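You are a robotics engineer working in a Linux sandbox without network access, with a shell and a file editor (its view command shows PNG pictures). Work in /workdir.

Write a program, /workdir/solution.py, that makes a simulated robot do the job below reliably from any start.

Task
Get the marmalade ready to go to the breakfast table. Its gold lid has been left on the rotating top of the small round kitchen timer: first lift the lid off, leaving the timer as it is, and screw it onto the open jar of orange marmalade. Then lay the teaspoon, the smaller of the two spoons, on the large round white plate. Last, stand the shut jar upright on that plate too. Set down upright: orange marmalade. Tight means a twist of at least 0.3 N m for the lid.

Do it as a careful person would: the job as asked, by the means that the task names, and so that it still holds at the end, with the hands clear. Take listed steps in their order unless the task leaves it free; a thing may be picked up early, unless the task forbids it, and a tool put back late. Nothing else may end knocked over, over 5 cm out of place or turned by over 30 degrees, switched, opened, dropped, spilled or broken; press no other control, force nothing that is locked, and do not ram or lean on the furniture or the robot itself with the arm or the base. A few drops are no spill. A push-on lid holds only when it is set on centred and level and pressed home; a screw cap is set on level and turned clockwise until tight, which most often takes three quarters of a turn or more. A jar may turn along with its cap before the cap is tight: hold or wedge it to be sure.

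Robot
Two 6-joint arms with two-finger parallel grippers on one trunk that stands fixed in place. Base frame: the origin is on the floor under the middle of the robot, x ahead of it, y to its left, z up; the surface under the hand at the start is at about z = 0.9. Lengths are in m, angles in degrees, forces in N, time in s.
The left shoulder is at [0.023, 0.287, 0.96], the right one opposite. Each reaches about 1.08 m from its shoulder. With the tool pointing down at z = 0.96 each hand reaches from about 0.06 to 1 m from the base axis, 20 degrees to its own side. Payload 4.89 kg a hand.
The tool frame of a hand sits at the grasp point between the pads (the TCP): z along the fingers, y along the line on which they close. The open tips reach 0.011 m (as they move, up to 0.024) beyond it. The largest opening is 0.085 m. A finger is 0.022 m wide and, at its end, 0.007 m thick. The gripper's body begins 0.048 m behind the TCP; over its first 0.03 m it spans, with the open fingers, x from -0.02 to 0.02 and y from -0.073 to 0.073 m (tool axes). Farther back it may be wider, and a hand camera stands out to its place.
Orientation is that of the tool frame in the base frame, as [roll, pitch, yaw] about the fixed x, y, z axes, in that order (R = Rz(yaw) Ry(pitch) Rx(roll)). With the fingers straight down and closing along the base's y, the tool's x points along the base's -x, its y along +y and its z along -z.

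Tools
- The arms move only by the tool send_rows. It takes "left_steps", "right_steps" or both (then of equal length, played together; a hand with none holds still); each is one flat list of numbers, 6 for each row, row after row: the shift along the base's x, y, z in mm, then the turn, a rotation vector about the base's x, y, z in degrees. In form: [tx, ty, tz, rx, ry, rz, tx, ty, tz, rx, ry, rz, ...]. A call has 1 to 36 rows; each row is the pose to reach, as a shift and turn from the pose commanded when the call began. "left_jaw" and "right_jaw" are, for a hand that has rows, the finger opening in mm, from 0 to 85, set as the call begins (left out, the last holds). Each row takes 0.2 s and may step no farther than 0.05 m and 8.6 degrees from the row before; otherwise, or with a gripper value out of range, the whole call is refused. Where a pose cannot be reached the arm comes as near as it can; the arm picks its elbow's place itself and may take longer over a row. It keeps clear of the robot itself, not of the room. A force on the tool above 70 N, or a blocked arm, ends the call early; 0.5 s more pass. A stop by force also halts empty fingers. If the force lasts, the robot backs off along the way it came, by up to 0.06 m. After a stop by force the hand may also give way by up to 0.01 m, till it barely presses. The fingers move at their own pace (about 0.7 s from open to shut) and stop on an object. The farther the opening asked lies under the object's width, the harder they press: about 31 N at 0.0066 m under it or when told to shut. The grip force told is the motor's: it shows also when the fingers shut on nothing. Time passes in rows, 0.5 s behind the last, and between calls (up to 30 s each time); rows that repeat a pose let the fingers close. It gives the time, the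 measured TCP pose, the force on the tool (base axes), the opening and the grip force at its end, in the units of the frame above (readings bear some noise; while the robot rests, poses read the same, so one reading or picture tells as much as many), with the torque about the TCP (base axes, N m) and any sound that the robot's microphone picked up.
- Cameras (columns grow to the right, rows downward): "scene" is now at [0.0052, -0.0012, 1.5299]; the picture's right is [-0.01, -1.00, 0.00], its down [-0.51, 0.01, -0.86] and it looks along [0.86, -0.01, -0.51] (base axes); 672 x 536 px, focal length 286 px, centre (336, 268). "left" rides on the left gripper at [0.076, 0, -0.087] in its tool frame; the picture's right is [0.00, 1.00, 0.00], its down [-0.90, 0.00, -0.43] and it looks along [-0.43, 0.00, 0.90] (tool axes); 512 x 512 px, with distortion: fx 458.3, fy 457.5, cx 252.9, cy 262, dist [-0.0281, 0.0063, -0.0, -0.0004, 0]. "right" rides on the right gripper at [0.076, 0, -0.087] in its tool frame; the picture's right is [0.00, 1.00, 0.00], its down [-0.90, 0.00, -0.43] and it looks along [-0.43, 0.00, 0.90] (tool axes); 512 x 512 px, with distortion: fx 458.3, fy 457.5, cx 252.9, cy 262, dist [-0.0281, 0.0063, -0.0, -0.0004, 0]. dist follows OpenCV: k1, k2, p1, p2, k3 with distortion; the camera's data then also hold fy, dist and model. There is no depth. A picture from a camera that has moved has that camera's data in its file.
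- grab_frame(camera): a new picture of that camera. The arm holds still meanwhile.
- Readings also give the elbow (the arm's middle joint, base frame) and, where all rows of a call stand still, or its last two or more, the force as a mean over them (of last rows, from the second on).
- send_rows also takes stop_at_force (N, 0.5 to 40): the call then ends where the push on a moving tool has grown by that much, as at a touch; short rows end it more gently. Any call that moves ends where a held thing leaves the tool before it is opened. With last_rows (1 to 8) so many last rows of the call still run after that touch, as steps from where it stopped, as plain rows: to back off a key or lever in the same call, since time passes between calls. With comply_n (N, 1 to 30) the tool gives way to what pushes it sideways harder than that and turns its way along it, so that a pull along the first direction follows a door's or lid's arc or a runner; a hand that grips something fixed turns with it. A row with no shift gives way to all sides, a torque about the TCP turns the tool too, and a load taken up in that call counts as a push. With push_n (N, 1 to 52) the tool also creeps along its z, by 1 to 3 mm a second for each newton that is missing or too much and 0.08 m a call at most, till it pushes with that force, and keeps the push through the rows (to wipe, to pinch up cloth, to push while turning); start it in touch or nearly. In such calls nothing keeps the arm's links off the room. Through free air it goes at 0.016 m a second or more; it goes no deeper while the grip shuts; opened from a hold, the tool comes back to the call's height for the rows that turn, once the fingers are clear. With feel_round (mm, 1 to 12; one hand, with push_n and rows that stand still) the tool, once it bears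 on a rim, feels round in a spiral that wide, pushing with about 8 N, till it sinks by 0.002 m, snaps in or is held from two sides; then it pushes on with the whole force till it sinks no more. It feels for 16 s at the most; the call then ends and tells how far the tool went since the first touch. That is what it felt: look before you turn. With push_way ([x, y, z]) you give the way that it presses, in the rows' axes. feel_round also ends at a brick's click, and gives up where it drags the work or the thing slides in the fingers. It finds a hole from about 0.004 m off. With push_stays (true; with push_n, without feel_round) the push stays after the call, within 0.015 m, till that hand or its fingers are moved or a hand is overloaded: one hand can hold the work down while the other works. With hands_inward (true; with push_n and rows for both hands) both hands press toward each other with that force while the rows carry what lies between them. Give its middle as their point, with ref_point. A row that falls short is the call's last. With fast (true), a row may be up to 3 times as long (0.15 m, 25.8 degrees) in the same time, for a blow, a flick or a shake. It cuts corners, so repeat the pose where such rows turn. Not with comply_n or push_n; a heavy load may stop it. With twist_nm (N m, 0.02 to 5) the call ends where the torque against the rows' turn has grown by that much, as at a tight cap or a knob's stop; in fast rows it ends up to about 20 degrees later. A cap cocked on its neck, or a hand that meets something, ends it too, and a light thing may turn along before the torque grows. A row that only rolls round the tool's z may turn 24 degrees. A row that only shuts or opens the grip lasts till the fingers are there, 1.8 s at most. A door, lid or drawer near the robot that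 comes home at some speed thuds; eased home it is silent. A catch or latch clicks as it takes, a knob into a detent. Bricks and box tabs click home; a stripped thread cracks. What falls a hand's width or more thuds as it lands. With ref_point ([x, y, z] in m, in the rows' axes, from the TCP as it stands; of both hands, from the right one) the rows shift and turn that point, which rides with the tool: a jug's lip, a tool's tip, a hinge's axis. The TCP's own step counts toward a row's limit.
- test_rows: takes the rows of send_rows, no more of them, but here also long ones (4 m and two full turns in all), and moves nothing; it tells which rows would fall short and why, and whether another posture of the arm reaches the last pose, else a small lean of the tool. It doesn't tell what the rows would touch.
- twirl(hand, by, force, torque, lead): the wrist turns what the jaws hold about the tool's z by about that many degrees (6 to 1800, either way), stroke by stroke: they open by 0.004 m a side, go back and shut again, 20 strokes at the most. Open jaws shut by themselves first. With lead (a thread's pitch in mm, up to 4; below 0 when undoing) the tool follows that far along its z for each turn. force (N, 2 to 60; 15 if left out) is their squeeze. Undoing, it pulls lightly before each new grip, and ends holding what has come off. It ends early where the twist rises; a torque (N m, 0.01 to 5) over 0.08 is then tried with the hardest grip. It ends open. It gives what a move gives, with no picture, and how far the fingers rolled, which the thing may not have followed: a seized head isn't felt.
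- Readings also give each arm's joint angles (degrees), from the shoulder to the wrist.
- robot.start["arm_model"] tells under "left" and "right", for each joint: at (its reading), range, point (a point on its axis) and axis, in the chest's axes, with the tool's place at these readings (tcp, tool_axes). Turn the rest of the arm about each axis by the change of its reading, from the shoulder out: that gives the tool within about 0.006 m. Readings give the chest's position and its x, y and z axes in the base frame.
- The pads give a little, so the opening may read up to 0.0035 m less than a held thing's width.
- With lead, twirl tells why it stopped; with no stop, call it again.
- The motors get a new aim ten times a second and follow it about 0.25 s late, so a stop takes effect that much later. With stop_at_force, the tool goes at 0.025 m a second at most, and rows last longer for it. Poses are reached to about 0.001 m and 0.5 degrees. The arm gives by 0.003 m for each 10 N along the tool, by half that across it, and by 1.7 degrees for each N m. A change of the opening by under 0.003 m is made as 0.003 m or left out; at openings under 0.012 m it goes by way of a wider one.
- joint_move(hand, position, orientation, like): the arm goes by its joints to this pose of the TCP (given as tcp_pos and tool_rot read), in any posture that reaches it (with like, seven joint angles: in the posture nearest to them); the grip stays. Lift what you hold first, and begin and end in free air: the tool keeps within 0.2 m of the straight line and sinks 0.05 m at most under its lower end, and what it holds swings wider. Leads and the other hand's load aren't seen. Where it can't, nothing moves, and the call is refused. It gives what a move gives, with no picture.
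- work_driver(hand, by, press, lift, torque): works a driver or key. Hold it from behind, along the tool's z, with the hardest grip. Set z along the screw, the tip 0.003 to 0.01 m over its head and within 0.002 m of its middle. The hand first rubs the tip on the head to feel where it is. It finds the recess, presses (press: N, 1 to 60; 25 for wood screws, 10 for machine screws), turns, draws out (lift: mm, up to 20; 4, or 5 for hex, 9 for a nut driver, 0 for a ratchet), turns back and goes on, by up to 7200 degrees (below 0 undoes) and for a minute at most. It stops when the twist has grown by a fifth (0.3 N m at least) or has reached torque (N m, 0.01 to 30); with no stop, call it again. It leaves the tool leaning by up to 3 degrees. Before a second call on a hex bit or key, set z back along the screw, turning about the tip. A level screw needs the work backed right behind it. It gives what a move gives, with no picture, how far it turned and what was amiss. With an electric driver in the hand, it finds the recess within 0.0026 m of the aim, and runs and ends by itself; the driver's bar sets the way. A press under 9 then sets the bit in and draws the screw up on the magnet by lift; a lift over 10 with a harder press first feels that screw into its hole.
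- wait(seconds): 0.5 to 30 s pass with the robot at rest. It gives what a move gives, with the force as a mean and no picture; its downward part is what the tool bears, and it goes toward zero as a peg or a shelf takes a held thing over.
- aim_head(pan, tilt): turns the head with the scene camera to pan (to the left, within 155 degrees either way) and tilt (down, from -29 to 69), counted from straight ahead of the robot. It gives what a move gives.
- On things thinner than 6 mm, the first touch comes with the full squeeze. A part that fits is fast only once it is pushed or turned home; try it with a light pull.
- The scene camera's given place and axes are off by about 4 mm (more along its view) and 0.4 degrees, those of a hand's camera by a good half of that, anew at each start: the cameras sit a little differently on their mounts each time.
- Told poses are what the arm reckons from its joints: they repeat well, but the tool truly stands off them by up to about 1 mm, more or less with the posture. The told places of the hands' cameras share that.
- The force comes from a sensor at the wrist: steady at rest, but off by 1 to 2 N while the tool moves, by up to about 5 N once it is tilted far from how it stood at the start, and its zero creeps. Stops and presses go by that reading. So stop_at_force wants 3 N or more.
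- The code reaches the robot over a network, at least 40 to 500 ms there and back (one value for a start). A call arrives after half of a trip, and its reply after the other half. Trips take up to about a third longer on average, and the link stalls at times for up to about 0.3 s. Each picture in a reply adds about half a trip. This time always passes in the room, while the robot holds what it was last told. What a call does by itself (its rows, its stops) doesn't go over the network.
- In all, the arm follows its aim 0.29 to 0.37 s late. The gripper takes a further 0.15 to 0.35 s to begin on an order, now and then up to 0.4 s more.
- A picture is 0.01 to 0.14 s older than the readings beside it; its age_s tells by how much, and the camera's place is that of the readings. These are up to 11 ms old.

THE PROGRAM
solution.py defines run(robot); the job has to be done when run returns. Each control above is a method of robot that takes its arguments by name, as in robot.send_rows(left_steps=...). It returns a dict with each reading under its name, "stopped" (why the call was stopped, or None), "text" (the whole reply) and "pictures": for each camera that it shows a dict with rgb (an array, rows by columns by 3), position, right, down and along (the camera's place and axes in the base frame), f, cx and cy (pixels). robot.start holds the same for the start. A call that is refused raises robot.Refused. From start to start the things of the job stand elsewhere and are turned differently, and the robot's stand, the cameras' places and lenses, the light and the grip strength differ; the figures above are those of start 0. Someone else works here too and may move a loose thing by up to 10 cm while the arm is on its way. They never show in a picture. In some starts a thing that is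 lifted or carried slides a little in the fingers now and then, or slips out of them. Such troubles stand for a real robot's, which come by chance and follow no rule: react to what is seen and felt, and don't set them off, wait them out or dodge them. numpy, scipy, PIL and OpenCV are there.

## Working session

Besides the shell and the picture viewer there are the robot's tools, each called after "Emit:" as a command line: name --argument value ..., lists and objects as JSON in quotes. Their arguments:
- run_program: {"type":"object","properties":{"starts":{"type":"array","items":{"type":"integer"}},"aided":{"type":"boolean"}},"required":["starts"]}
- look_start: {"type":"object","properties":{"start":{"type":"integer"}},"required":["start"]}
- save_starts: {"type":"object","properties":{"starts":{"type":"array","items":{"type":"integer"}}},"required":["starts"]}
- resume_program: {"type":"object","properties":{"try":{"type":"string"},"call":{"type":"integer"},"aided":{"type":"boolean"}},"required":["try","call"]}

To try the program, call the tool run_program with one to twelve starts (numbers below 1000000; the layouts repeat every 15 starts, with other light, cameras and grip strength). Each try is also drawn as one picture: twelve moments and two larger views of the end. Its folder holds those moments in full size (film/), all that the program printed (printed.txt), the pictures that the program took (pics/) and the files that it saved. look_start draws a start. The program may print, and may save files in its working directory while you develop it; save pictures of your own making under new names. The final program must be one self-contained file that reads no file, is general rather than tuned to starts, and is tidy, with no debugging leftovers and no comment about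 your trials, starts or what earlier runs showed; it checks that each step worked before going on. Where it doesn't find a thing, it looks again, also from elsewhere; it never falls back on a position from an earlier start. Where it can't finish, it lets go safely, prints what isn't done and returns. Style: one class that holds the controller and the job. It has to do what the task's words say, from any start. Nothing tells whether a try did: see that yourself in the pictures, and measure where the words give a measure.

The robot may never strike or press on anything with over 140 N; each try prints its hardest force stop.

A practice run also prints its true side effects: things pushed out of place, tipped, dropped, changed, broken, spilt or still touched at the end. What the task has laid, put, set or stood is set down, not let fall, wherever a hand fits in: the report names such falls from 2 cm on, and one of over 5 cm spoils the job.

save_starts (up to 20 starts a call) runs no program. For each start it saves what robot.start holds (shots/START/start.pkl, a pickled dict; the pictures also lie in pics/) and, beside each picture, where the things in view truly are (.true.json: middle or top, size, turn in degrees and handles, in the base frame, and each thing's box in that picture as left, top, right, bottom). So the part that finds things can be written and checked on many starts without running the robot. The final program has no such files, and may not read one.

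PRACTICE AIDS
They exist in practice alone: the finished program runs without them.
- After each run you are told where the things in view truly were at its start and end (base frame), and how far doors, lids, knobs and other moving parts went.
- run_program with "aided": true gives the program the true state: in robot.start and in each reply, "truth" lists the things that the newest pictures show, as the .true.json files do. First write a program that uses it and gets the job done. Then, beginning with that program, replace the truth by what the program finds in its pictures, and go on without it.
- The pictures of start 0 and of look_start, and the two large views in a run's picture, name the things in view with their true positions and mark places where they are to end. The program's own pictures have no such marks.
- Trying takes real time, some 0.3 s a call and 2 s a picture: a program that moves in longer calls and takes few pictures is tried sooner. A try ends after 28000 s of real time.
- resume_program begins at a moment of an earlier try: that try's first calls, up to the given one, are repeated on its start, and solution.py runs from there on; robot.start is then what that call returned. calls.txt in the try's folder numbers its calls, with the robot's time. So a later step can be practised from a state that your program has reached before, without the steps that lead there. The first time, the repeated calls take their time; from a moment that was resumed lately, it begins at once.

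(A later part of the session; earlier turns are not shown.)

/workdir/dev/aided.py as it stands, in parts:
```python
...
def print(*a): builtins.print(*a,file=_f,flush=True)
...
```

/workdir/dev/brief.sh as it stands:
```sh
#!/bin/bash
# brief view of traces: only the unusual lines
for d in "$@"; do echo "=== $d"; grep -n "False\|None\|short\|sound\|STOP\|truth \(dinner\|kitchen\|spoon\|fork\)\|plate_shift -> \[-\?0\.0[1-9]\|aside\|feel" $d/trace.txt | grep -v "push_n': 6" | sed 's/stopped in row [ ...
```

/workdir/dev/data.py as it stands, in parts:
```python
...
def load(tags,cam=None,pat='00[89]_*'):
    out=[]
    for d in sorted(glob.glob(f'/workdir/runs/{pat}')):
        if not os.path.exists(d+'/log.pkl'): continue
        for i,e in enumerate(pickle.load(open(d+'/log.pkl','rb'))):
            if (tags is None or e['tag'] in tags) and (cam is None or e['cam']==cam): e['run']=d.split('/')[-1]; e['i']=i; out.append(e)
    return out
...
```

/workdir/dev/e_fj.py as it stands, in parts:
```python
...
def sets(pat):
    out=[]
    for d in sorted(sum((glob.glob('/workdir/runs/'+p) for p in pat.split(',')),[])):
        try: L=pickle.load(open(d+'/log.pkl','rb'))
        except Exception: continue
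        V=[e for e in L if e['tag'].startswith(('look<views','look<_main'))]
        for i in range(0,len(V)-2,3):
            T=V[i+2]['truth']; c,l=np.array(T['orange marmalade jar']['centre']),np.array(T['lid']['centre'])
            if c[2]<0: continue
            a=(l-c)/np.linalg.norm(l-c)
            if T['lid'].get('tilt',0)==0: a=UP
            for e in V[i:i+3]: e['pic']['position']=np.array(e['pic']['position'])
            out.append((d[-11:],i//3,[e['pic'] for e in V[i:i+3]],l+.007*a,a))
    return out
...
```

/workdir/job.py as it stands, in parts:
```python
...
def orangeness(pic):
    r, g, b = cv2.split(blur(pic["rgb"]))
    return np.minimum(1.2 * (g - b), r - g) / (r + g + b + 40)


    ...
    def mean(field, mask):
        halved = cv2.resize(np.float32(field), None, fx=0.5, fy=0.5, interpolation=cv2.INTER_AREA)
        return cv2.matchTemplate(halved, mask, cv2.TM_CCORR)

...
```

Emit:
run_program --starts '[101,102,103,104,106,108]' --aided true

```text
start 101: the program ran to its end; ended at 348 s after 179 calls; force stops 0; side effects: none; picture: runs/029_start101/film.png
truly, at the start (base frame, m): orange marmalade jar middle [0.577, 0.009, 0.951], turned -8.0 degrees; teaspoon middle [0.556, -0.243, 0.907], turned 75.0 degrees; dinner plate middle [0.8, 0.01, 0.912], turned -90.0 degrees; kitchen timer middle [0.493, 0.21, 0.917], turned -141.0 degrees; lid middle [0.493, 0.21, 0.964], turned -141.0 degrees; dial middle [0.493, 0.21, 0.948], turned to 0.0 degrees (shut 0.0, open 355.0); cereal bowl middle [0.865, 0.265, 0.934], turned -90.0 degrees; cutlery drawer middle [0.659, 0.2, 0.754], slid to 0.0 (shut 0.0, open 0.4); spoon middle [0.805, 0.385, 0.909], turned -16.0 degrees
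truly, at the end (base frame, m): orange marmalade jar middle [0.821, 0.029, 0.958], turned -11.0 degrees; teaspoon middle [0.774, -0.025, 0.913], turned 145.0 degrees; dinner plate middle [0.8, 0.01, 0.912], turned -90.0 degrees; kitchen timer middle [0.493, 0.21, 0.917], turned -141.0 degrees; tumbler middle [0.65, -0.52, 0.946], turned -90.0 degrees; dial middle [0.493, 0.21, 0.948], turned to 0.0 degrees (shut 0.0, open 355.0); dish brush middle [0.78, -0.55, 0.92], turned -82.0 degrees
truly, parts that move: dial turns from 0 (shut) to 355 (open) degrees: 0 at the start, 0 to 0 on the way, 0 at the end; cutlery drawer slides from 0 (shut) to 400 (open) mm: 0 at the start, 0 to 0 on the way, 0 at the end; kettle switch turns from 0 (shut) to 14 (open) degrees: 0 at the start, 0 to 0 on the way, 0 at the end; utensil drawer slides from 0 (shut) to 400 (open) mm: 0 at the start, 0 to 0 on the way, 0 at the end; kettle lid turns from 0 (shut) to 82 (open) degrees: -0 at the start, -0 to -0 on the way, -0 at the end; food cupboard door turns from 0 (shut) to 100 (open) degrees: 0 at the start, 0 to 0 on the way, 0 at the end
Done: the jar is shut tight and stands on the plate beside the teaspoon.

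start 102: the program ran to its end; ended at 392 s after 180 calls; force stops 0; side effects: none; picture: runs/029_start102/film.png
truly, at the start (base frame, m): orange marmalade jar middle [0.576, 0.048, 0.951], turned -15.0 degrees; teaspoon middle [0.796, -0.164, 0.907], turned 8.0 degrees; dinner plate middle [0.852, 0.021, 0.912], turned 91.0 degrees; kitchen timer middle [0.619, 0.174, 0.917], turned 120.0 degrees; lid middle [0.619, 0.174, 0.964], turned 120.0 degrees; dial middle [0.619, 0.174, 0.948], turned to 0.0 degrees (shut 0.0, open 355.0); mug middle [0.84, -0.32, 0.947], turned -125.0 degrees; tumbler middle [0.7, -0.52, 0.946], turned -90.0 degrees
truly, at the end (base frame, m): orange marmalade jar middle [0.872, 0.04, 0.958], turned -15.0 degrees; teaspoon middle [0.824, -0.015, 0.913], turned -43.0 degrees; dinner plate middle [0.852, 0.021, 0.912], turned 91.0 degrees; kitchen timer middle [0.619, 0.174, 0.917], turned 120.0 degrees; tumbler middle [0.7, -0.52, 0.946], turned -90.0 degrees; dial middle [0.619, 0.174, 0.948], turned to 0.0 degrees (shut 0.0, open 355.0)
truly, parts that move: dial turns from 0 (shut) to 355 (open) degrees: 0 at the start, 0 to 0 on the way, 0 at the end; cutlery drawer slides from 0 (shut) to 400 (open) mm: 0 at the start, 0 to 0 on the way, 0 at the end; utensil drawer slides from 0 (shut) to 400 (open) mm: 0 at the start, 0 to 0 on the way, 0 at the end; kettle lid turns from 0 (shut) to 82 (open) degrees: -0 at the start, -0 to -0 on the way, -0 at the end; kettle switch turns from 0 (shut) to 14 (open) degrees: 0 at the start, 0 to 0 on the way, 0 at the end
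Done: the jar is shut tight and stands on the plate beside the teaspoon.

start 103: the program ran to its end; ended at 385 s after 185 calls; force stops 0; side effects: none; picture: runs/029_start103/film.png
truly, at the start (base frame, m): orange marmalade jar middle [0.51, 0.019, 0.951], turned 31.0 degrees; teaspoon middle [0.598, -0.178, 0.907], turned -168.0 degrees; dinner plate middle [0.8, 0.01, 0.912], turned -90.0 degrees; kitchen timer middle [0.65, 0.244, 0.917], turned -118.0 degrees; lid middle [0.65, 0.244, 0.964], turned -118.0 degrees; dial middle [0.65, 0.244, 0.948], turned to 0.0 degrees (shut 0.0, open 355.0); mug middle [0.79, -0.32, 0.947], turned -125.0 degrees; tumbler middle [0.65, -0.52, 0.946], turned -90.0 degrees
truly, at the end (base frame, m): orange marmalade jar middle [0.82, 0.03, 0.958], turned 31.0 degrees; teaspoon middle [0.773, -0.024, 0.913], turned 143.0 degrees; dinner plate middle [0.8, 0.01, 0.912], turned -90.0 degrees; kitchen timer middle [0.65, 0.244, 0.917], turned -118.0 degrees; tumbler middle [0.65, -0.52, 0.946], turned -90.0 degrees; dial middle [0.65, 0.244, 0.948], turned to 0.0 degrees (shut 0.0, open 355.0); dish brush middle [0.78, -0.55, 0.92], turned -82.0 degrees
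truly, parts that move: dial turns from 0 (shut) to 355 (open) degrees: 0 at the start, 0 to 0 on the way, 0 at the end; cutlery drawer slides from 0 (shut) to 400 (open) mm: 0 at the start, 0 to 0 on the way, 0 at the end; utensil drawer slides from 0 (shut) to 400 (open) mm: 0 at the start, 0 to 0 on the way, 0 at the end; kettle lid turns from 0 (shut) to 82 (open) degrees: -0 at the start, -0 to -0 on the way, -0 at the end; kettle switch turns from 0 (shut) to 14 (open) degrees: 0 at the start, 0 to 0 on the way, 0 at the end
Done: the jar is shut tight and stands on the plate beside the teaspoon.

start 104: the program ran to its end; ended at 535 s after 222 calls; force stops 0; side effects: none; picture: runs/029_start104/film.png
truly, at the start (base frame, m): orange marmalade jar middle [0.573, 0.029, 0.951], turned 114.0 degrees; teaspoon middle [0.612, -0.234, 0.907], turned -72.0 degrees; dinner plate middle [0.876, 0.026, 0.912], turned 180.0 degrees; kitchen timer middle [0.792, 0.261, 0.917], turned -170.0 degrees; lid middle [0.792, 0.261, 0.964], turned -170.0 degrees; dial middle [0.792, 0.261, 0.948], turned to 0.0 degrees (shut 0.0, open 355.0); mug middle [0.84, -0.32, 0.947], turned -125.0 degrees; tumbler middle [0.7, -0.52, 0.946], turned -90.0 degrees
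truly, at the end (base frame, m): orange marmalade jar middle [0.895, 0.045, 0.958], turned 107.0 degrees; teaspoon middle [0.847, -0.008, 0.912], turned -40.0 degrees; dinner plate middle [0.876, 0.026, 0.912], turned 180.0 degrees; kitchen timer middle [0.792, 0.261, 0.917], turned -170.0 degrees; tumbler middle [0.7, -0.52, 0.946], turned -90.0 degrees
truly, parts that move: dial turns from 0 (shut) to 355 (open) degrees: 0 at the start, 0 to 0 on the way, -0 at the end; cutlery drawer slides from 0 (shut) to 400 (open) mm: 0 at the start, 0 to 0 on the way, 0 at the end; utensil drawer slides from 0 (shut) to 400 (open) mm: 0 at the start, 0 to 0 on the way, 0 at the end; kettle lid turns from 0 (shut) to 82 (open) degrees: -0 at the start, -0 to -0 on the way, -0 at the end; kettle switch turns from 0 (shut) to 14 (open) degrees: 0 at the start, 0 to 0 on the way, 0 at the end; food cupboard door turns from 0 (shut) to 100 (open) degrees: 0 at the start, 0 to 0 on the way, 0 at the end
Done: the jar is shut tight and stands on the plate beside the teaspoon.

start 106: the program ran to its end; ended at 421 s after 179 calls; force stops 0; side effects: none; picture: runs/029_start106/film.png
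truly, at the start (base frame, m): orange marmalade jar middle [0.596, 0.056, 0.951], turned -51.0 degrees; teaspoon middle [0.609, -0.226, 0.907], turned -115.0 degrees; dinner plate middle [0.807, 0.04, 0.912], turned 90.0 degrees; kitchen timer middle [0.659, 0.302, 0.917], turned -100.0 degrees; lid middle [0.659, 0.302, 0.964], turned -100.0 degrees; dial middle [0.659, 0.302, 0.948], turned to 0.0 degrees (shut 0.0, open 355.0); cereal bowl middle [0.865, 0.315, 0.934], turned -90.0 degrees; spoon middle [0.805, 0.435, 0.909], turned -16.0 degrees; mug middle [0.79, -0.27, 0.947], turned -125.0 degrees; fork middle [0.825, 0.525, 0.911], turned 18.0 degrees; cutlery drawer middle [0.659, 0.25, 0.754], slid to 0.0 (shut 0.0, open 0.4); tumbler middle [0.65, -0.47, 0.946], turned -90.0 degrees; milk pan middle [0.81, 0.72, 0.949], turned 90.0 degrees
truly, at the end (base frame, m): orange marmalade jar middle [0.827, 0.057, 0.958], turned -52.0 degrees; teaspoon middle [0.781, 0.007, 0.913], turned -41.0 degrees; dinner plate middle [0.807, 0.04, 0.912], turned 90.0 degrees; kitchen timer middle [0.659, 0.302, 0.917], turned -100.0 degrees; tumbler middle [0.65, -0.47, 0.946], turned -90.0 degrees; dial middle [0.659, 0.302, 0.948], turned to 0.0 degrees (shut 0.0, open 355.0); dish brush middle [0.78, -0.5, 0.92], turned -82.0 degrees
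truly, parts that move: dial turns from 0 (shut) to 355 (open) degrees: 0 at the start, 0 to 0 on the way, 0 at the end; cutlery drawer slides from 0 (shut) to 400 (open) mm: 0 at the start, 0 to 0 on the way, 0 at the end; kettle switch turns from 0 (shut) to 14 (open) degrees: 0 at the start, 0 to 0 on the way, 0 at the end; utensil drawer slides from 0 (shut) to 400 (open) mm: 0 at the start, 0 to 0 on the way, 0 at the end; kettle lid turns from 0 (shut) to 82 (open) degrees: -0 at the start, -0 to -0 on the way, -0 at the end; food cupboard door turns from 0 (shut) to 100 (open) degrees: 0 at the start, 0 to 0 on the way, 0 at the end
Done: the jar is shut tight and stands on the plate beside the teaspoon.

start 108: the program ran to its end; ended at 408 s after 199 calls; force stops 0; side effects: none; picture: runs/029_start108/film.png
truly, at the start (base frame, m): orange marmalade jar middle [0.555, -0.029, 0.951], turned 153.0 degrees; teaspoon middle [0.597, -0.22, 0.907], turned 46.0 degrees; dinner plate middle [0.8, 0.01, 0.912], turned -90.0 degrees; kitchen timer middle [0.54, 0.231, 0.917], turned -23.0 degrees; lid middle [0.54, 0.231, 0.964], turned -23.0 degrees; dial middle [0.54, 0.231, 0.948], turned to 0.0 degrees (shut 0.0, open 355.0); cereal bowl middle [0.865, 0.265, 0.934], turned -90.0 degrees; spoon middle [0.805, 0.385, 0.909], turned -16.0 degrees; mug middle [0.79, -0.32, 0.947], turned -125.0 degrees; cutlery drawer middle [0.659, 0.2, 0.754], slid to 0.0 (shut 0.0, open 0.4); tumbler middle [0.65, -0.52, 0.946], turned -90.0 degrees; fork middle [0.825, 0.475, 0.911], turned 18.0 degrees
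truly, at the end (base frame, m): orange marmalade jar middle [0.824, 0.024, 0.958], turned 153.0 degrees; teaspoon middle [0.768, -0.022, 0.913], turned -49.0 degrees; dinner plate middle [0.8, 0.01, 0.912], turned -90.0 degrees; kitchen timer middle [0.54, 0.231, 0.917], turned -23.0 degrees; tumbler middle [0.65, -0.52, 0.946], turned -90.0 degrees; dial middle [0.54, 0.231, 0.948], turned to -0.0 degrees (shut 0.0, open 355.0); dish brush middle [0.78, -0.55, 0.92], turned -82.0 degrees
truly, parts that move: dial turns from 0 (shut) to 355 (open) degrees: 0 at the start, 0 to 0 on the way, -0 at the end; cutlery drawer slides from 0 (shut) to 400 (open) mm: 0 at the start, 0 to 0 on the way, 0 at the end; kettle switch turns from 0 (shut) to 14 (open) degrees: 0 at the start, 0 to 0 on the way, 0 at the end; utensil drawer slides from 0 (shut) to 400 (open) mm: 0 at the start, 0 to 0 on the way, 0 at the end; kettle lid turns from 0 (shut) to 82 (open) degrees: -0 at the start, -0 to -0 on the way, -0 at the end; food cupboard door turns from 0 (shut) to 100 (open) degrees: 0 at the start, 0 to 0 on the way, 0 at the end
Done: the jar is shut tight and stands on the plate beside the teaspoon.
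```

```bash
cd /workdir && cat > dev/m_sl.py <<'E'
import pickle,glob,numpy as np,cv2
rows=[]
for d in sorted(glob.glob('/workdir/runs/029_*')):
    L=pickle.load(open(d+'/log.pkl','rb'))
    V=[e for e in L if e['tag'].startswith('s_')]
    print(d[-8:],[(e['tag'][2:5],e['truth']['orange marmalade jar']['centre'][2],e['truth']['orange marmalade jar'].get('tilt'),e['now']['left_grip_width']) for e in V])
    V=V[:8]
    r=[cv2.resize(np.array(e['pic']['rgb']),(200,200),interpolation=cv2.INTER_AREA) for e in V]
    r+= [np.zeros((200,200,3),np.uint8)]*(8-len(r))
    rows.append(np.hstack(r))
cv2.imwrite('/tmp/m.png',np.vstack(rows)[...,::-1])
E
python3 dev/m_sl.py; dev/brief.sh runs/029_start104 | head -40
```

```text
start101 [('ref', 0.951, 0, 0.0704), ('sli', 0.951, 0, 0.0704), ('sli', 0.951, 0, 0.0704), ('sli', 0.951, 0, 0.0699), ('ref', 0.951, 0, 0.0704), ('lat', 0.985, 0, 0.0704), ('lat', 0.985, 0, 0.0704), ('lat', 0.984, 1, 0.0692)]
start102 [('ref', 0.951, 0, 0.07), ('sli', 0.951, 0, 0.07), ('sli', 0.951, 0, 0.07), ('sli', 0.951, 0, 0.0697), ('ref', 0.951, 0, 0.07), ('lat', 0.986, 0, 0.07), ('lat', 0.985, 0, 0.07), ('lat', 0.985, 0, 0.07)]
start103 [('ref', 0.951, 0, 0.0717), ('sli', 0.951, 0, 0.0717), ('sli', 0.951, 0, 0.072), ('sli', 0.951, 0, 0.0717), ('ref', 0.951, 0, 0.072), ('lat', 0.985, 0, 0.072), ('lat', 0.985, 0, 0.072), ('lat', 0.985, 0, 0.072)]
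start104 [('ref', 0.951, 0, 0.0712), ('sli', 0.951, 0, 0.0712), ('sli', 0.951, 0, 0.0712), ('sli', 0.952, 0, 0.0705), ('ref', 0.951, 0, 0.0712), ('lat', 0.985, 0, 0.0712), ('lat', 0.983, 1, 0.0705), ('lat', 0.984, 1, 0.0705)]
start106 [('ref', 0.952, 0, 0.0709), ('sli', 0.951, 0, 0.0713), ('sli', 0.951, 0, 0.0713), ('sli', 0.952, 0, 0.0703), ('ref', 0.951, 0, 0.0713), ('lat', 0.985, 0, 0.0713), ('lat', 0.985, 0, 0.0713), ('lat', 0.985, 0, 0.0713)]
start108 [('ref', 0.951, 0, 0.0712), ('sli', 0.951, 0, 0.0712), ('sli', 0.951, 0, 0.0712), ('sli', 0.951, 0, 0.0708), ('ref', 0.951, 0, 0.0708), ('lat', 0.985, 0, 0.0708), ('lat', 0.986, 0, 0.0708), ('lat', 0.986, 0, 0.0708)]
=== runs/029_start104
21:    #42 t108.0 left {'saf': 5} tcp [0.5712, 0.0291, 1.0192] w 0.0603 STOP  TOUCH 
37:#87 pic21 plate_moved -> False
43:    #96 t235.7 right {'saf': 4} tcp [0.6105, -0.2247, 0.9241] w 0.0296 STOP  TOUCH 
48:    #101 t243.7 right {'saf': 6} tcp [0.6256, -0.2098, 0.9661] w 0.0 STOP  the held thing left the tool 
49:#101 pic25 set_on_plate -> False
50:#101 pic25 spoon_step -> False
55:#109 pic28 plate_moved -> False
60:    #116 t285.1 right {'saf': 4} tcp [0.6181, -0.2118, 0.9237] w 0.0299 STOP  TOUCH 
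65:    #121 t293.4 right {'saf': 6} tcp [0.6347, -0.1962, 0.9658] w 0.0 STOP  the held thing left the tool 
66:#121 pic31 set_on_plate -> False
67:#121 pic31 spoon_step -> False
72:#129 pic34 plate_moved -> False
77:    #136 t334.1 right {'saf': 4} tcp [0.5996, -0.1854, 0.9237] w 0.0296 STOP  TOUCH 
85:#143 pic38 plate_moved -> False
87:    #144 t360.6 right {'saf': 3} tcp [0.8367, -0.0041, 0.9309] w 0.0073 STOP  TOUCH 
89:#145 pic39 plate_moved -> False
93:#146 pic39 spoon_step -> False
97:#153 pic42 plate_moved -> False
105:#160 pic46 plate_moved -> False
132:#199 pic61 plate_moved -> False
135:    #200 t480.1 left {'saf': 7} tcp [0.8873, 0.0444, 0.9795] w 0.0697 STOP  TOUCH 
137:#201 pic62 plate_moved -> False
140:#202 pic62 jar_step -> False
144:#209 pic65 plate_moved -> False
146:    #216 t511.8 left {'left_jaw': 85} tcp [0.8208, 0.0929, 1.1698] w 0.0853 F [0.4, 0.0, 0.2] Mz 0.02  ['left hand out of reach, approached as far
```

View /tmp/m.png

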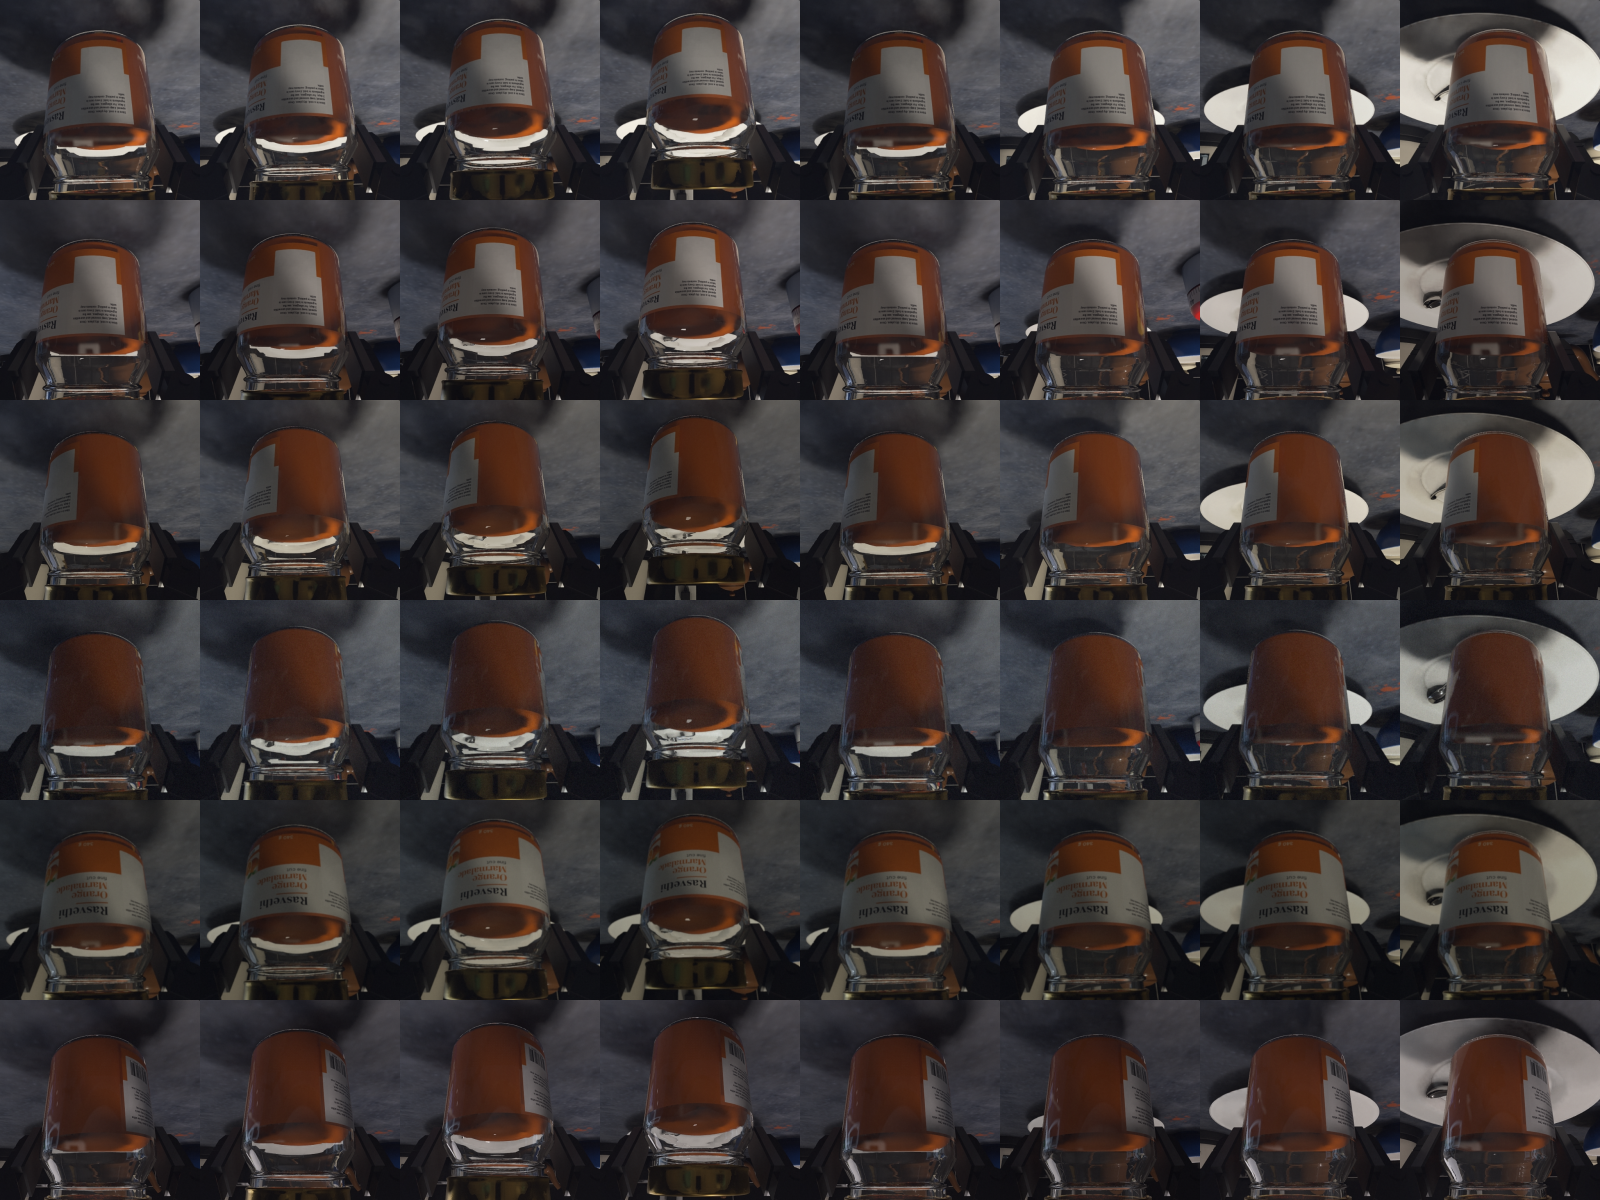

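```bash
cd /workdir && cat > dev/e_sl.py <<'E'
import pickle,glob,sys; sys.path.insert(0,'/workdir')
from job import *
def jar_foot(pic):
    rows = orangeness(pic)[:, 215:295].mean(1)
    return int(np.argmax(rows > 0.5*np.percentile(rows,90))), 
def drift(before, after):
    a,b=orangeness(before),orangeness(after)
    s=cv2.matchTemplate(b[:330,120:400], a[60:260,170:350], cv2.TM_CCOEFF_NORMED)
    _,m,_,p=cv2.minMaxLoc(s)
    return (p[0]-50,p[1]-60,round(m,2))
for d in sorted(glob.glob('/workdir/runs/029_*')):
    L=pickle.load(open(d+'/log.pkl','rb'))
    V=[e['pic'] for e in L if e['tag'].startswith('s_')]
    print(d[-8:],[jar_foot(p)[0] for p in V],[drift(V[0],p) for p in V[1:4]],[drift(V[4],p) for p in V[5:]])
E
python3 dev/e_sl.py
python3 - <<'E'
import glob,re
from collections import Counter
C=Counter()
for d in sorted(glob.glob('/workdir/runs/01[345]_*')+glob.glob('/workdir/runs/02[789]_*')):
    t=open(d+'/trace.txt').read()
    tail=t[t.rfind('find_jar ->'):]
    n=tail.count('spot_spoon -> None'); C[n]+=1
    if n: print(d,n)
print(C)
E
```

```text
start101 [86, 71, 56, 43, 87, 86, 86, 78] [(-1, -16, 0.98), (-2, -31, 0.95), (-2, -47, 0.91)] [(0, 0, 0.98), (0, 0, 0.98), (10, -5, 0.85)]
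start102 [107, 93, 78, 64, 108, 109, 108, 103] [(-1, -15, 0.99), (-1, -31, 0.96), (-2, -47, 0.93)] [(0, 0, 0.98), (0, 0, 0.98), (0, 0, 0.91)]
start103 [88, 76, 62, 48, 89, 88, 88, 87] [(0, -12, 0.99), (-3, -26, 0.98), (-3, -39, 0.96)] [(0, 0, 0.98), (-1, 0, 0.96), (-1, 0, 0.91)]
start104 [90, 76, 62, 48, 93, 93, 86, 85] [(-2, -13, 0.97), (-4, -28, 0.96), (-4, -42, 0.95)] [(-2, 0, 0.96), (-4, -6, 0.94), (-6, -7, 0.92)]
start106 [90, 74, 60, 46, 89, 89, 89, 88] [(-2, -18, 0.96), (-5, -35, 0.92), (-6, -48, 0.88)] [(0, 0, 0.99), (0, 0, 0.99), (0, 0, 0.97)]
start108 [100, 85, 71, 65, 99, 99, 98, 97] [(-1, -15, 0.99), (-2, -31, 0.98), (-3, -45, 0.96)] [(0, 0, 0.98), (0, 0, 0.98), (-1, 0, 0.94)]
/workdir/runs/014_start23 11
/workdir/runs/014_start27 11
/workdir/runs/015_start45 42
/workdir/runs/028_start94 30
Counter({0: 46, 11: 2, 42: 1, 30: 1})
```

```bash
cd /workdir && for s in 23 27; do python3 - <<E
t=open('runs/014_start$s/trace.txt').read()
print(t[t.rfind('find_jar ->')-20:][:1500])
print([l for l in t.split('\n') if 'truth teaspoon' in l][-1])
E
done; python3 - <<'E'
import pickle,numpy as np,cv2
r=[]
for s in (23,27):
    L=pickle.load(open(f'/workdir/runs/014_start{s}/log.pkl','rb'))
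    V=[e for e in L[-14:] if e['cam']=='left']
    r.append(np.hstack([np.array(e['pic']['rgb']) for e in (V[1],V[2],V[-1])]))
cv2.imwrite('/tmp/m.png',np.vstack(r)[...,::-1])
E
```

```text
 1.0104]
#155 pic44 find_jar -> [0.8722, 0.0803, 1.0125]
#155 pic44 jar_step -> True
#158 pic45 find_spoons -> ((0.6529,[0.8296, 0.0269],137.0000))
#158 pic45 spot_spoon -> None
#162 pic47 find_spoons -> ()
#162 pic47 spot_spoon -> None
#164 pic48 find_spoons -> ((0.6614,[0.8296, 0.0261],136.0000))
#164 pic48 spot_spoon -> None
#166 pic49 find_spoons -> ((0.5778,[0.4912, -0.2632],269.0000),(0.5543,[0.4912, -0.3268],90.0000))
#166 pic49 spot_spoon -> None
#168 pic50 find_spoons -> ()
#168 pic50 spot_spoon -> None
#170 pic51 find_spoons -> ((0.6475,[0.4939, 0.3556],91.0000))
#170 pic51 spot_spoon -> None
#172 pic52 find_spoons -> ()
#172 pic52 spot_spoon -> None
#174 pic53 find_spoons -> ((0.5892,[0.49, -0.3642],90.0000))
#174 pic53 spot_spoon -> None
#176 pic54 find_spoons -> ()
#176 pic54 spot_spoon -> None
#178 pic55 find_spoons -> ((0.6404,[0.493, 0.531],92.0000))
#178 pic55 spot_spoon -> None
#180 pic56 find_spoons -> ()
#180 pic56 spot_spoon -> None

      truth teaspoon [0.828, 0.024, 0.915] yaw 143.0 tilt 18
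 1.0172]
#141 pic41 find_jar -> [0.8646, 0.0443, 1.0125]
#141 pic41 jar_step -> True
#144 pic42 find_spoons -> ((0.7554,[0.8327, -0.0194],325.0000))
#144 pic42 spot_spoon -> None
#148 pic44 find_spoons -> ()
#148 pic44 spot_spoon -> None
#150 pic45 find_spoons -> ((0.7564,[0.8338, -0.0198],325.0000))
#150 pic45 spot_spoon -> None
#152 pic46 find_spoons -> ((0.6291,[0.493, -0.232],270.0000))
#152 pic46 spot_spoon -> None
#154 pic47 find_spoons -> ()
#154 pic47 spot_spoon -> None
#156 pic48 find_spoons -> ()
#156 pic48 spot_spoon -> None
#158 pic49 find_spoons -> ()
#158 pic49 spot_spoon -> None
#160 pic50 find_spoons -> ((0.6388,[0.4912, -0.405],90.0000))
#160 pic50 spot_spoon -> None
#162 pic51 find_spoons -> ()
#162 pic51 spot_spoon -> None
#164 pic52 find_spoons -> ((0.5931,[0.4951, 0.4279],269.0000),(0.5517,[0.4947, 0.5004],92.0000))
#164 pic52 spot_spoon -> None
#166 pic53 find_spoons -> ()
#166 pic53 spot_spoon -> None

      truth teaspoon [0.826, -0.015, 0.913] yaw -39.0 tilt 13Traceback (most recent call last):
  File "<stdin>", line 6, in <module>
IndexError: list index out of range
```

View /tmp/m.png

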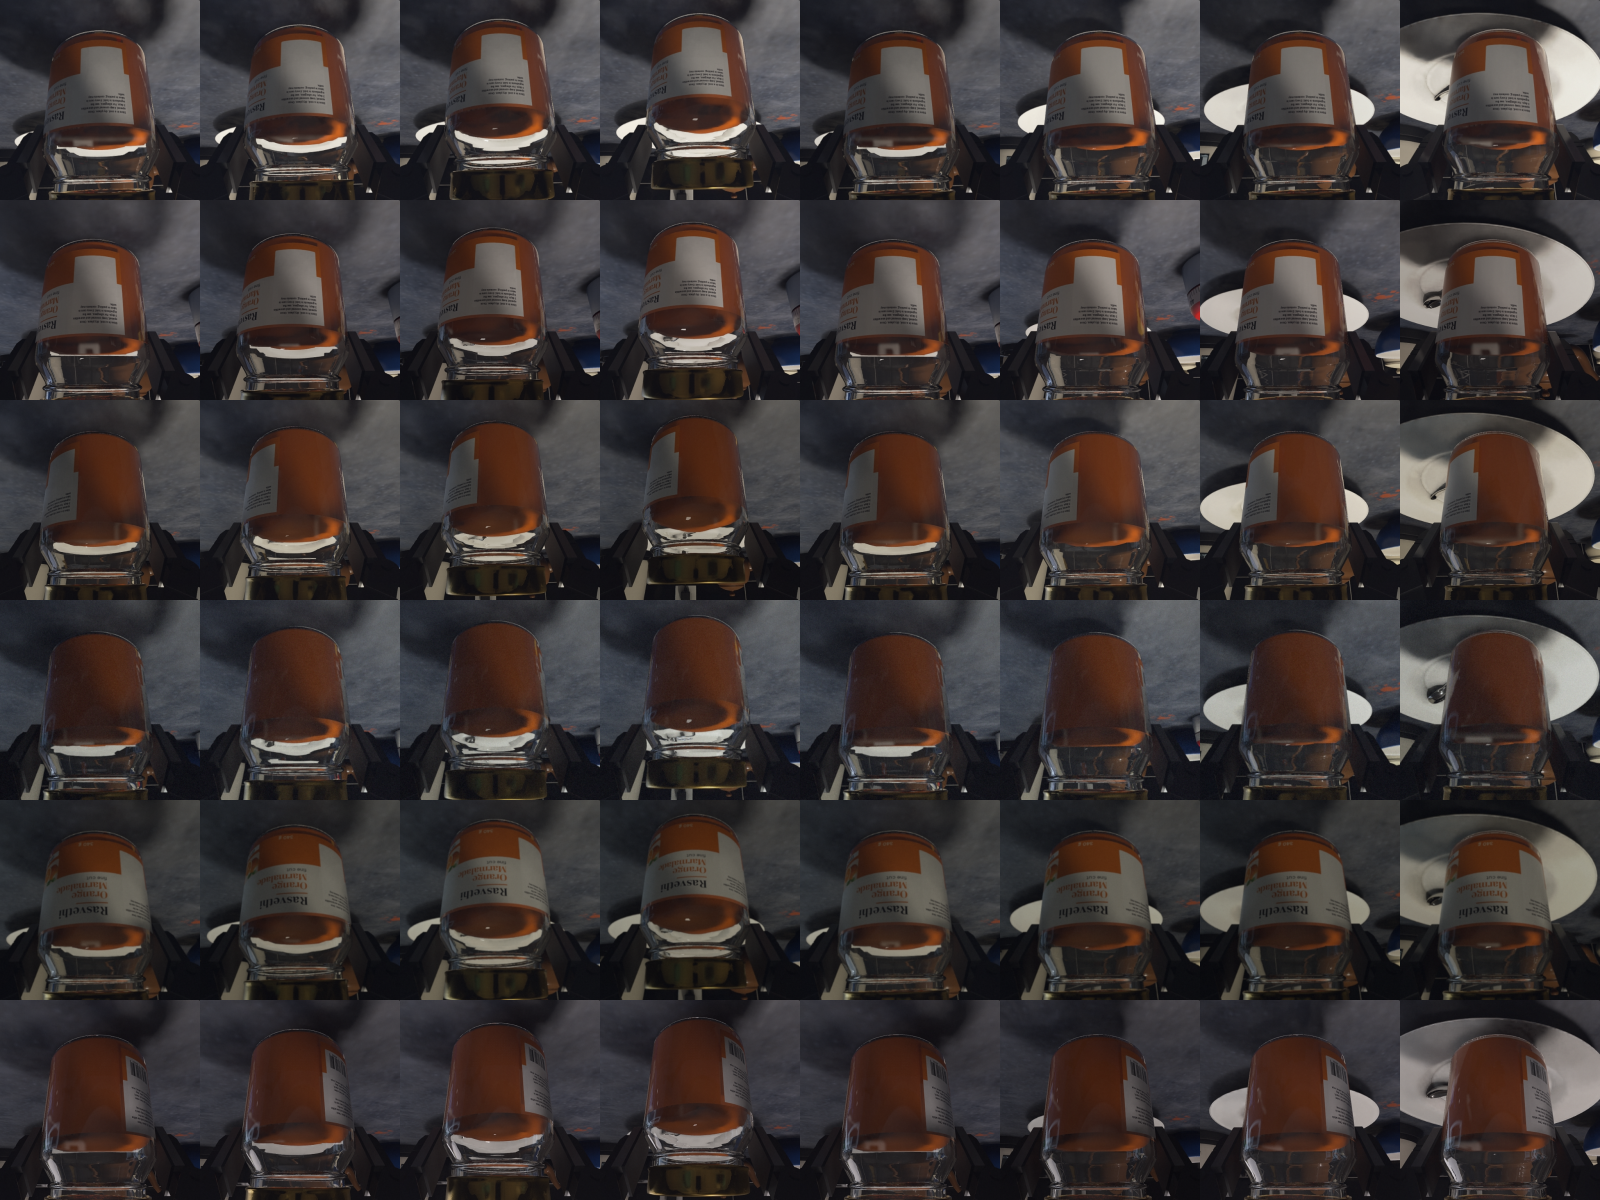

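```bash
cd /workdir && python3 - <<'E'
import pickle
L=pickle.load(open('runs/028_start94/log.pkl','rb'))
print([ (i,e['tag']) for i,e in enumerate(L) if 'find_jar' in e['tag']][:12])
E
sed -i "s/startswith(('look<views','look<_main'))/startswith(('look<views','look<_main','look<find_jar'))/" dev/e_fj.py
OMP_NUM_THREADS=1 python3 dev/e_fj.py '028_*' | awk '$4>20 || /[0-9][0-9]\.[0-9] s/'
```

```text
[(35, 'look<search<find_jar'), (36, 'look<find_jar<_fj2'), (37, 'look<find_jar<_fj2'), (38, 'look<find_jar<_fj2'), (44, 'look<search<find_jar'), (45, 'look<search<find_jar'), (46, 'look<find_jar<_fj2'), (47, 'look<find_jar<_fj2'), (48, 'look<find_jar<_fj2'), (52, 'look<search<find_jar'), (53, 'look<find_jar<_fj2'), (54, 'look<find_jar<_fj2')]
028_start88  1 tilt  90 z0.936 | 1v [-2.  2.  3.]  1.4 s1.34 | 3v [ 0.6  0.5 -2.9]  1.3 s1.32 0.6s
028_start88  3 tilt  90 z0.936 | 1v [-1.  3.  2.]  0.3 s1.74 | 3v [-1.4  1.6 -1.6]  0.3 s1.38 0.6s
028_start88  4 tilt  91 z0.934 | 1v [-2.  4. 10.]  1.5 s1.69 | 3v [-0.2  0.5  0.4]  1.4 s1.59 0.6s
028_start88  5 tilt  90 z0.936 | 1v [-2.  3.  2.]  2.1 s1.72 | 3v [ 0.   1.3 -2.6]  1.2 s1.71 0.6s
028_start89  1 tilt  90 z0.936 | 1v [ 0. -1.  2.]  1.2 s1.14 | 3v [-0.6  0.1  4.4]  0.9 s1.14 0.7s
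028_start89  3 tilt  90 z0.936 | 1v [ 1. -3. -1.]  2.6 s1.08 | 3v [-1.1 -1.1  4.1]  0.9 s1.09 0.7s
028_start89  4 tilt  90 z0.936 | 1v [-0. -1.  2.]  2.0 s1.09 | 3v [-0.6 -0.6  3.5]  1.2 s1.11 0.7s
028_start90  1 tilt  90 z0.936 | 1v [-3. -2.  1.]  0.4 s0.98 | 3v [-2.9 -2.2  2.3]  1.3 s0.87 0.6s
028_start90  2 tilt  90 z0.936 | 1v [-3. -4.  1.]  2.3 s0.97 | 3v [-2.8 -3.6  2.4]  3.0 s0.87 0.6s
028_start90  3 tilt  90 z0.936 | 1v [-3. -3.  0.]  1.2 s0.98 | 3v [-2.7 -2.7  2.2]  1.7 s0.88 0.6s
028_start90  4 tilt  90 z0.936 | 1v [-4. -3.  2.]  1.0 s0.97 | 3v [-2.6 -2.5  1.7]  1.4 s0.87 0.6s
028_start90  5 tilt  90 z0.936 | 1v [-4. -3.  2.]  0.9 s0.98 | 3v [-2.5 -3.1  1.5]  1.9 s0.86 0.6s
028_start90  6 tilt  90 z0.936 | 1v [-3. -4.  0.]  1.5 s0.96 | 3v [-2.9 -3.1  1.9]  1.6 s0.84 0.6s
028_start90  7 tilt  90 z0.936 | 1v [-4. -3.  1.]  1.2 s1.03 | 3v [-3.  -2.5  1.6]  1.4 s0.93 0.6s
028_start90  8 tilt  90 z0.936 | 1v [-3. -3.  0.]  1.4 s1.06 | 3v [-3.4 -2.7  1.9]  2.1 s0.95 0.6s
028_start90  9 tilt  90 z0.936 | 1v [-4. -3.  1.]  1.4 s1.04 | 3v [-3.5 -2.4  1.6]  1.6 s0.95 0.6s
028_start92  1 tilt  90 z0.936 | 1v [-3.  1.  3.]  2.5 s1.64 | 3v [ 0.4  0.1 -4.9]  0.9 s1.78 0.7s
028_start94  1 tilt  90 z0.936 | 1v [-0.  1.  5.]  0.5 s1.17 | 3v [-0.2  1.9  4.2]  0.5 s1.20 0.6s
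028_start94  2 tilt  90 z0.936 | 1v [-0.  1.  7.]  0.3 s1.19 | 3v [0.3 1.4 4.3]  0.7 s1.18 0.6s
028_start94  4 tilt  90 z0.936 | 1v [ 3. -0.  8.]  0.6 s1.28 | 3v [3.1 1.2 5.9]  0.7 s1.11 0.6s
028_start94  5 tilt  90 z0.936 | 1v [1. 1. 2.]  1.5 s1.08 | 3v [0.3 1.2 3.1]  0.4 s1.11 0.6s
028_start96  1 tilt  90 z0.936 | 1v [-1.  4.  5.]  1.9 s1.09 | 3v [ 3.   1.3 -5.2]  1.4 s1.03 0.7s
028_start96  3 tilt  90 z0.936 | 1v [-1.  5.  6.]  1.1 s1.09 | 3v [ 2.   3.2 -3.4]  0.5 s1.04 0.6s
```

```bash
cd /workdir && for s in 94 88; do grep -B7 -E "JARFIT.* 1[67][0-9]\.[0-9]$" runs/028_start$s/trace.txt | cut -c1-200; done
```

```text
0.62 0.62 0.06 0.03 #215 pic66 spot_plate -> [0.8508, -0.04]
0.73 0.73 0.07 0.10 #216 pic67 spot_plate -> [0.8608, -0.035]
#216 pic67 plate_moved -> False
#218 pic68 fit_jar -> ([0.6778, -0.0806, 0.9237],[0.9897, -0.1431, -0.0],0.58233947)
#220 pic69 fit_jar -> ([0.6755, -0.0701, 0.9438],[0.9963, -0.086, 0.0],0.5710901)
#226 pic72 fit_jar -> ([0.676, -0.0779, 0.9351],[0.9788, -0.2047, 0.0],0.5151618)
#226 pic72 find_jar -> ([0.676, -0.0779, 0.9351],[0.9788, -0.2047, 0.0])
JARFIT tilt 90 top [0.556, -0.0649, 0.936] err [120.  -13.   -0.9] 169.4
0.44 0.44 0.07 0.04 #222 pic69 spot_plate -> [0.7984, 0.01]
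0.72 0.72 0.12 0.12 #223 pic70 spot_plate -> [0.8125, 0.0058]
#223 pic70 plate_moved -> False
#225 pic71 fit_jar -> ([0.6285, -0.0255, 0.9125],[0.9981, 0.0615, 0.0],1.2223109)
#227 pic72 fit_jar -> ([0.632, -0.0213, 0.9146],[0.9969, 0.0792, 0.0],1.2362547)
#233 pic75 fit_jar -> ([0.6315, -0.0318, 0.9129],[0.9917, -0.1289, -0.0],0.8336509)
#233 pic75 find_jar -> ([0.6315, -0.0318, 0.9129],[0.9917, -0.1289, -0.0])
JARFIT tilt 90 top [0.509, -0.0261, 0.936] err [122.5  -5.6 -23.1] 171.4
```

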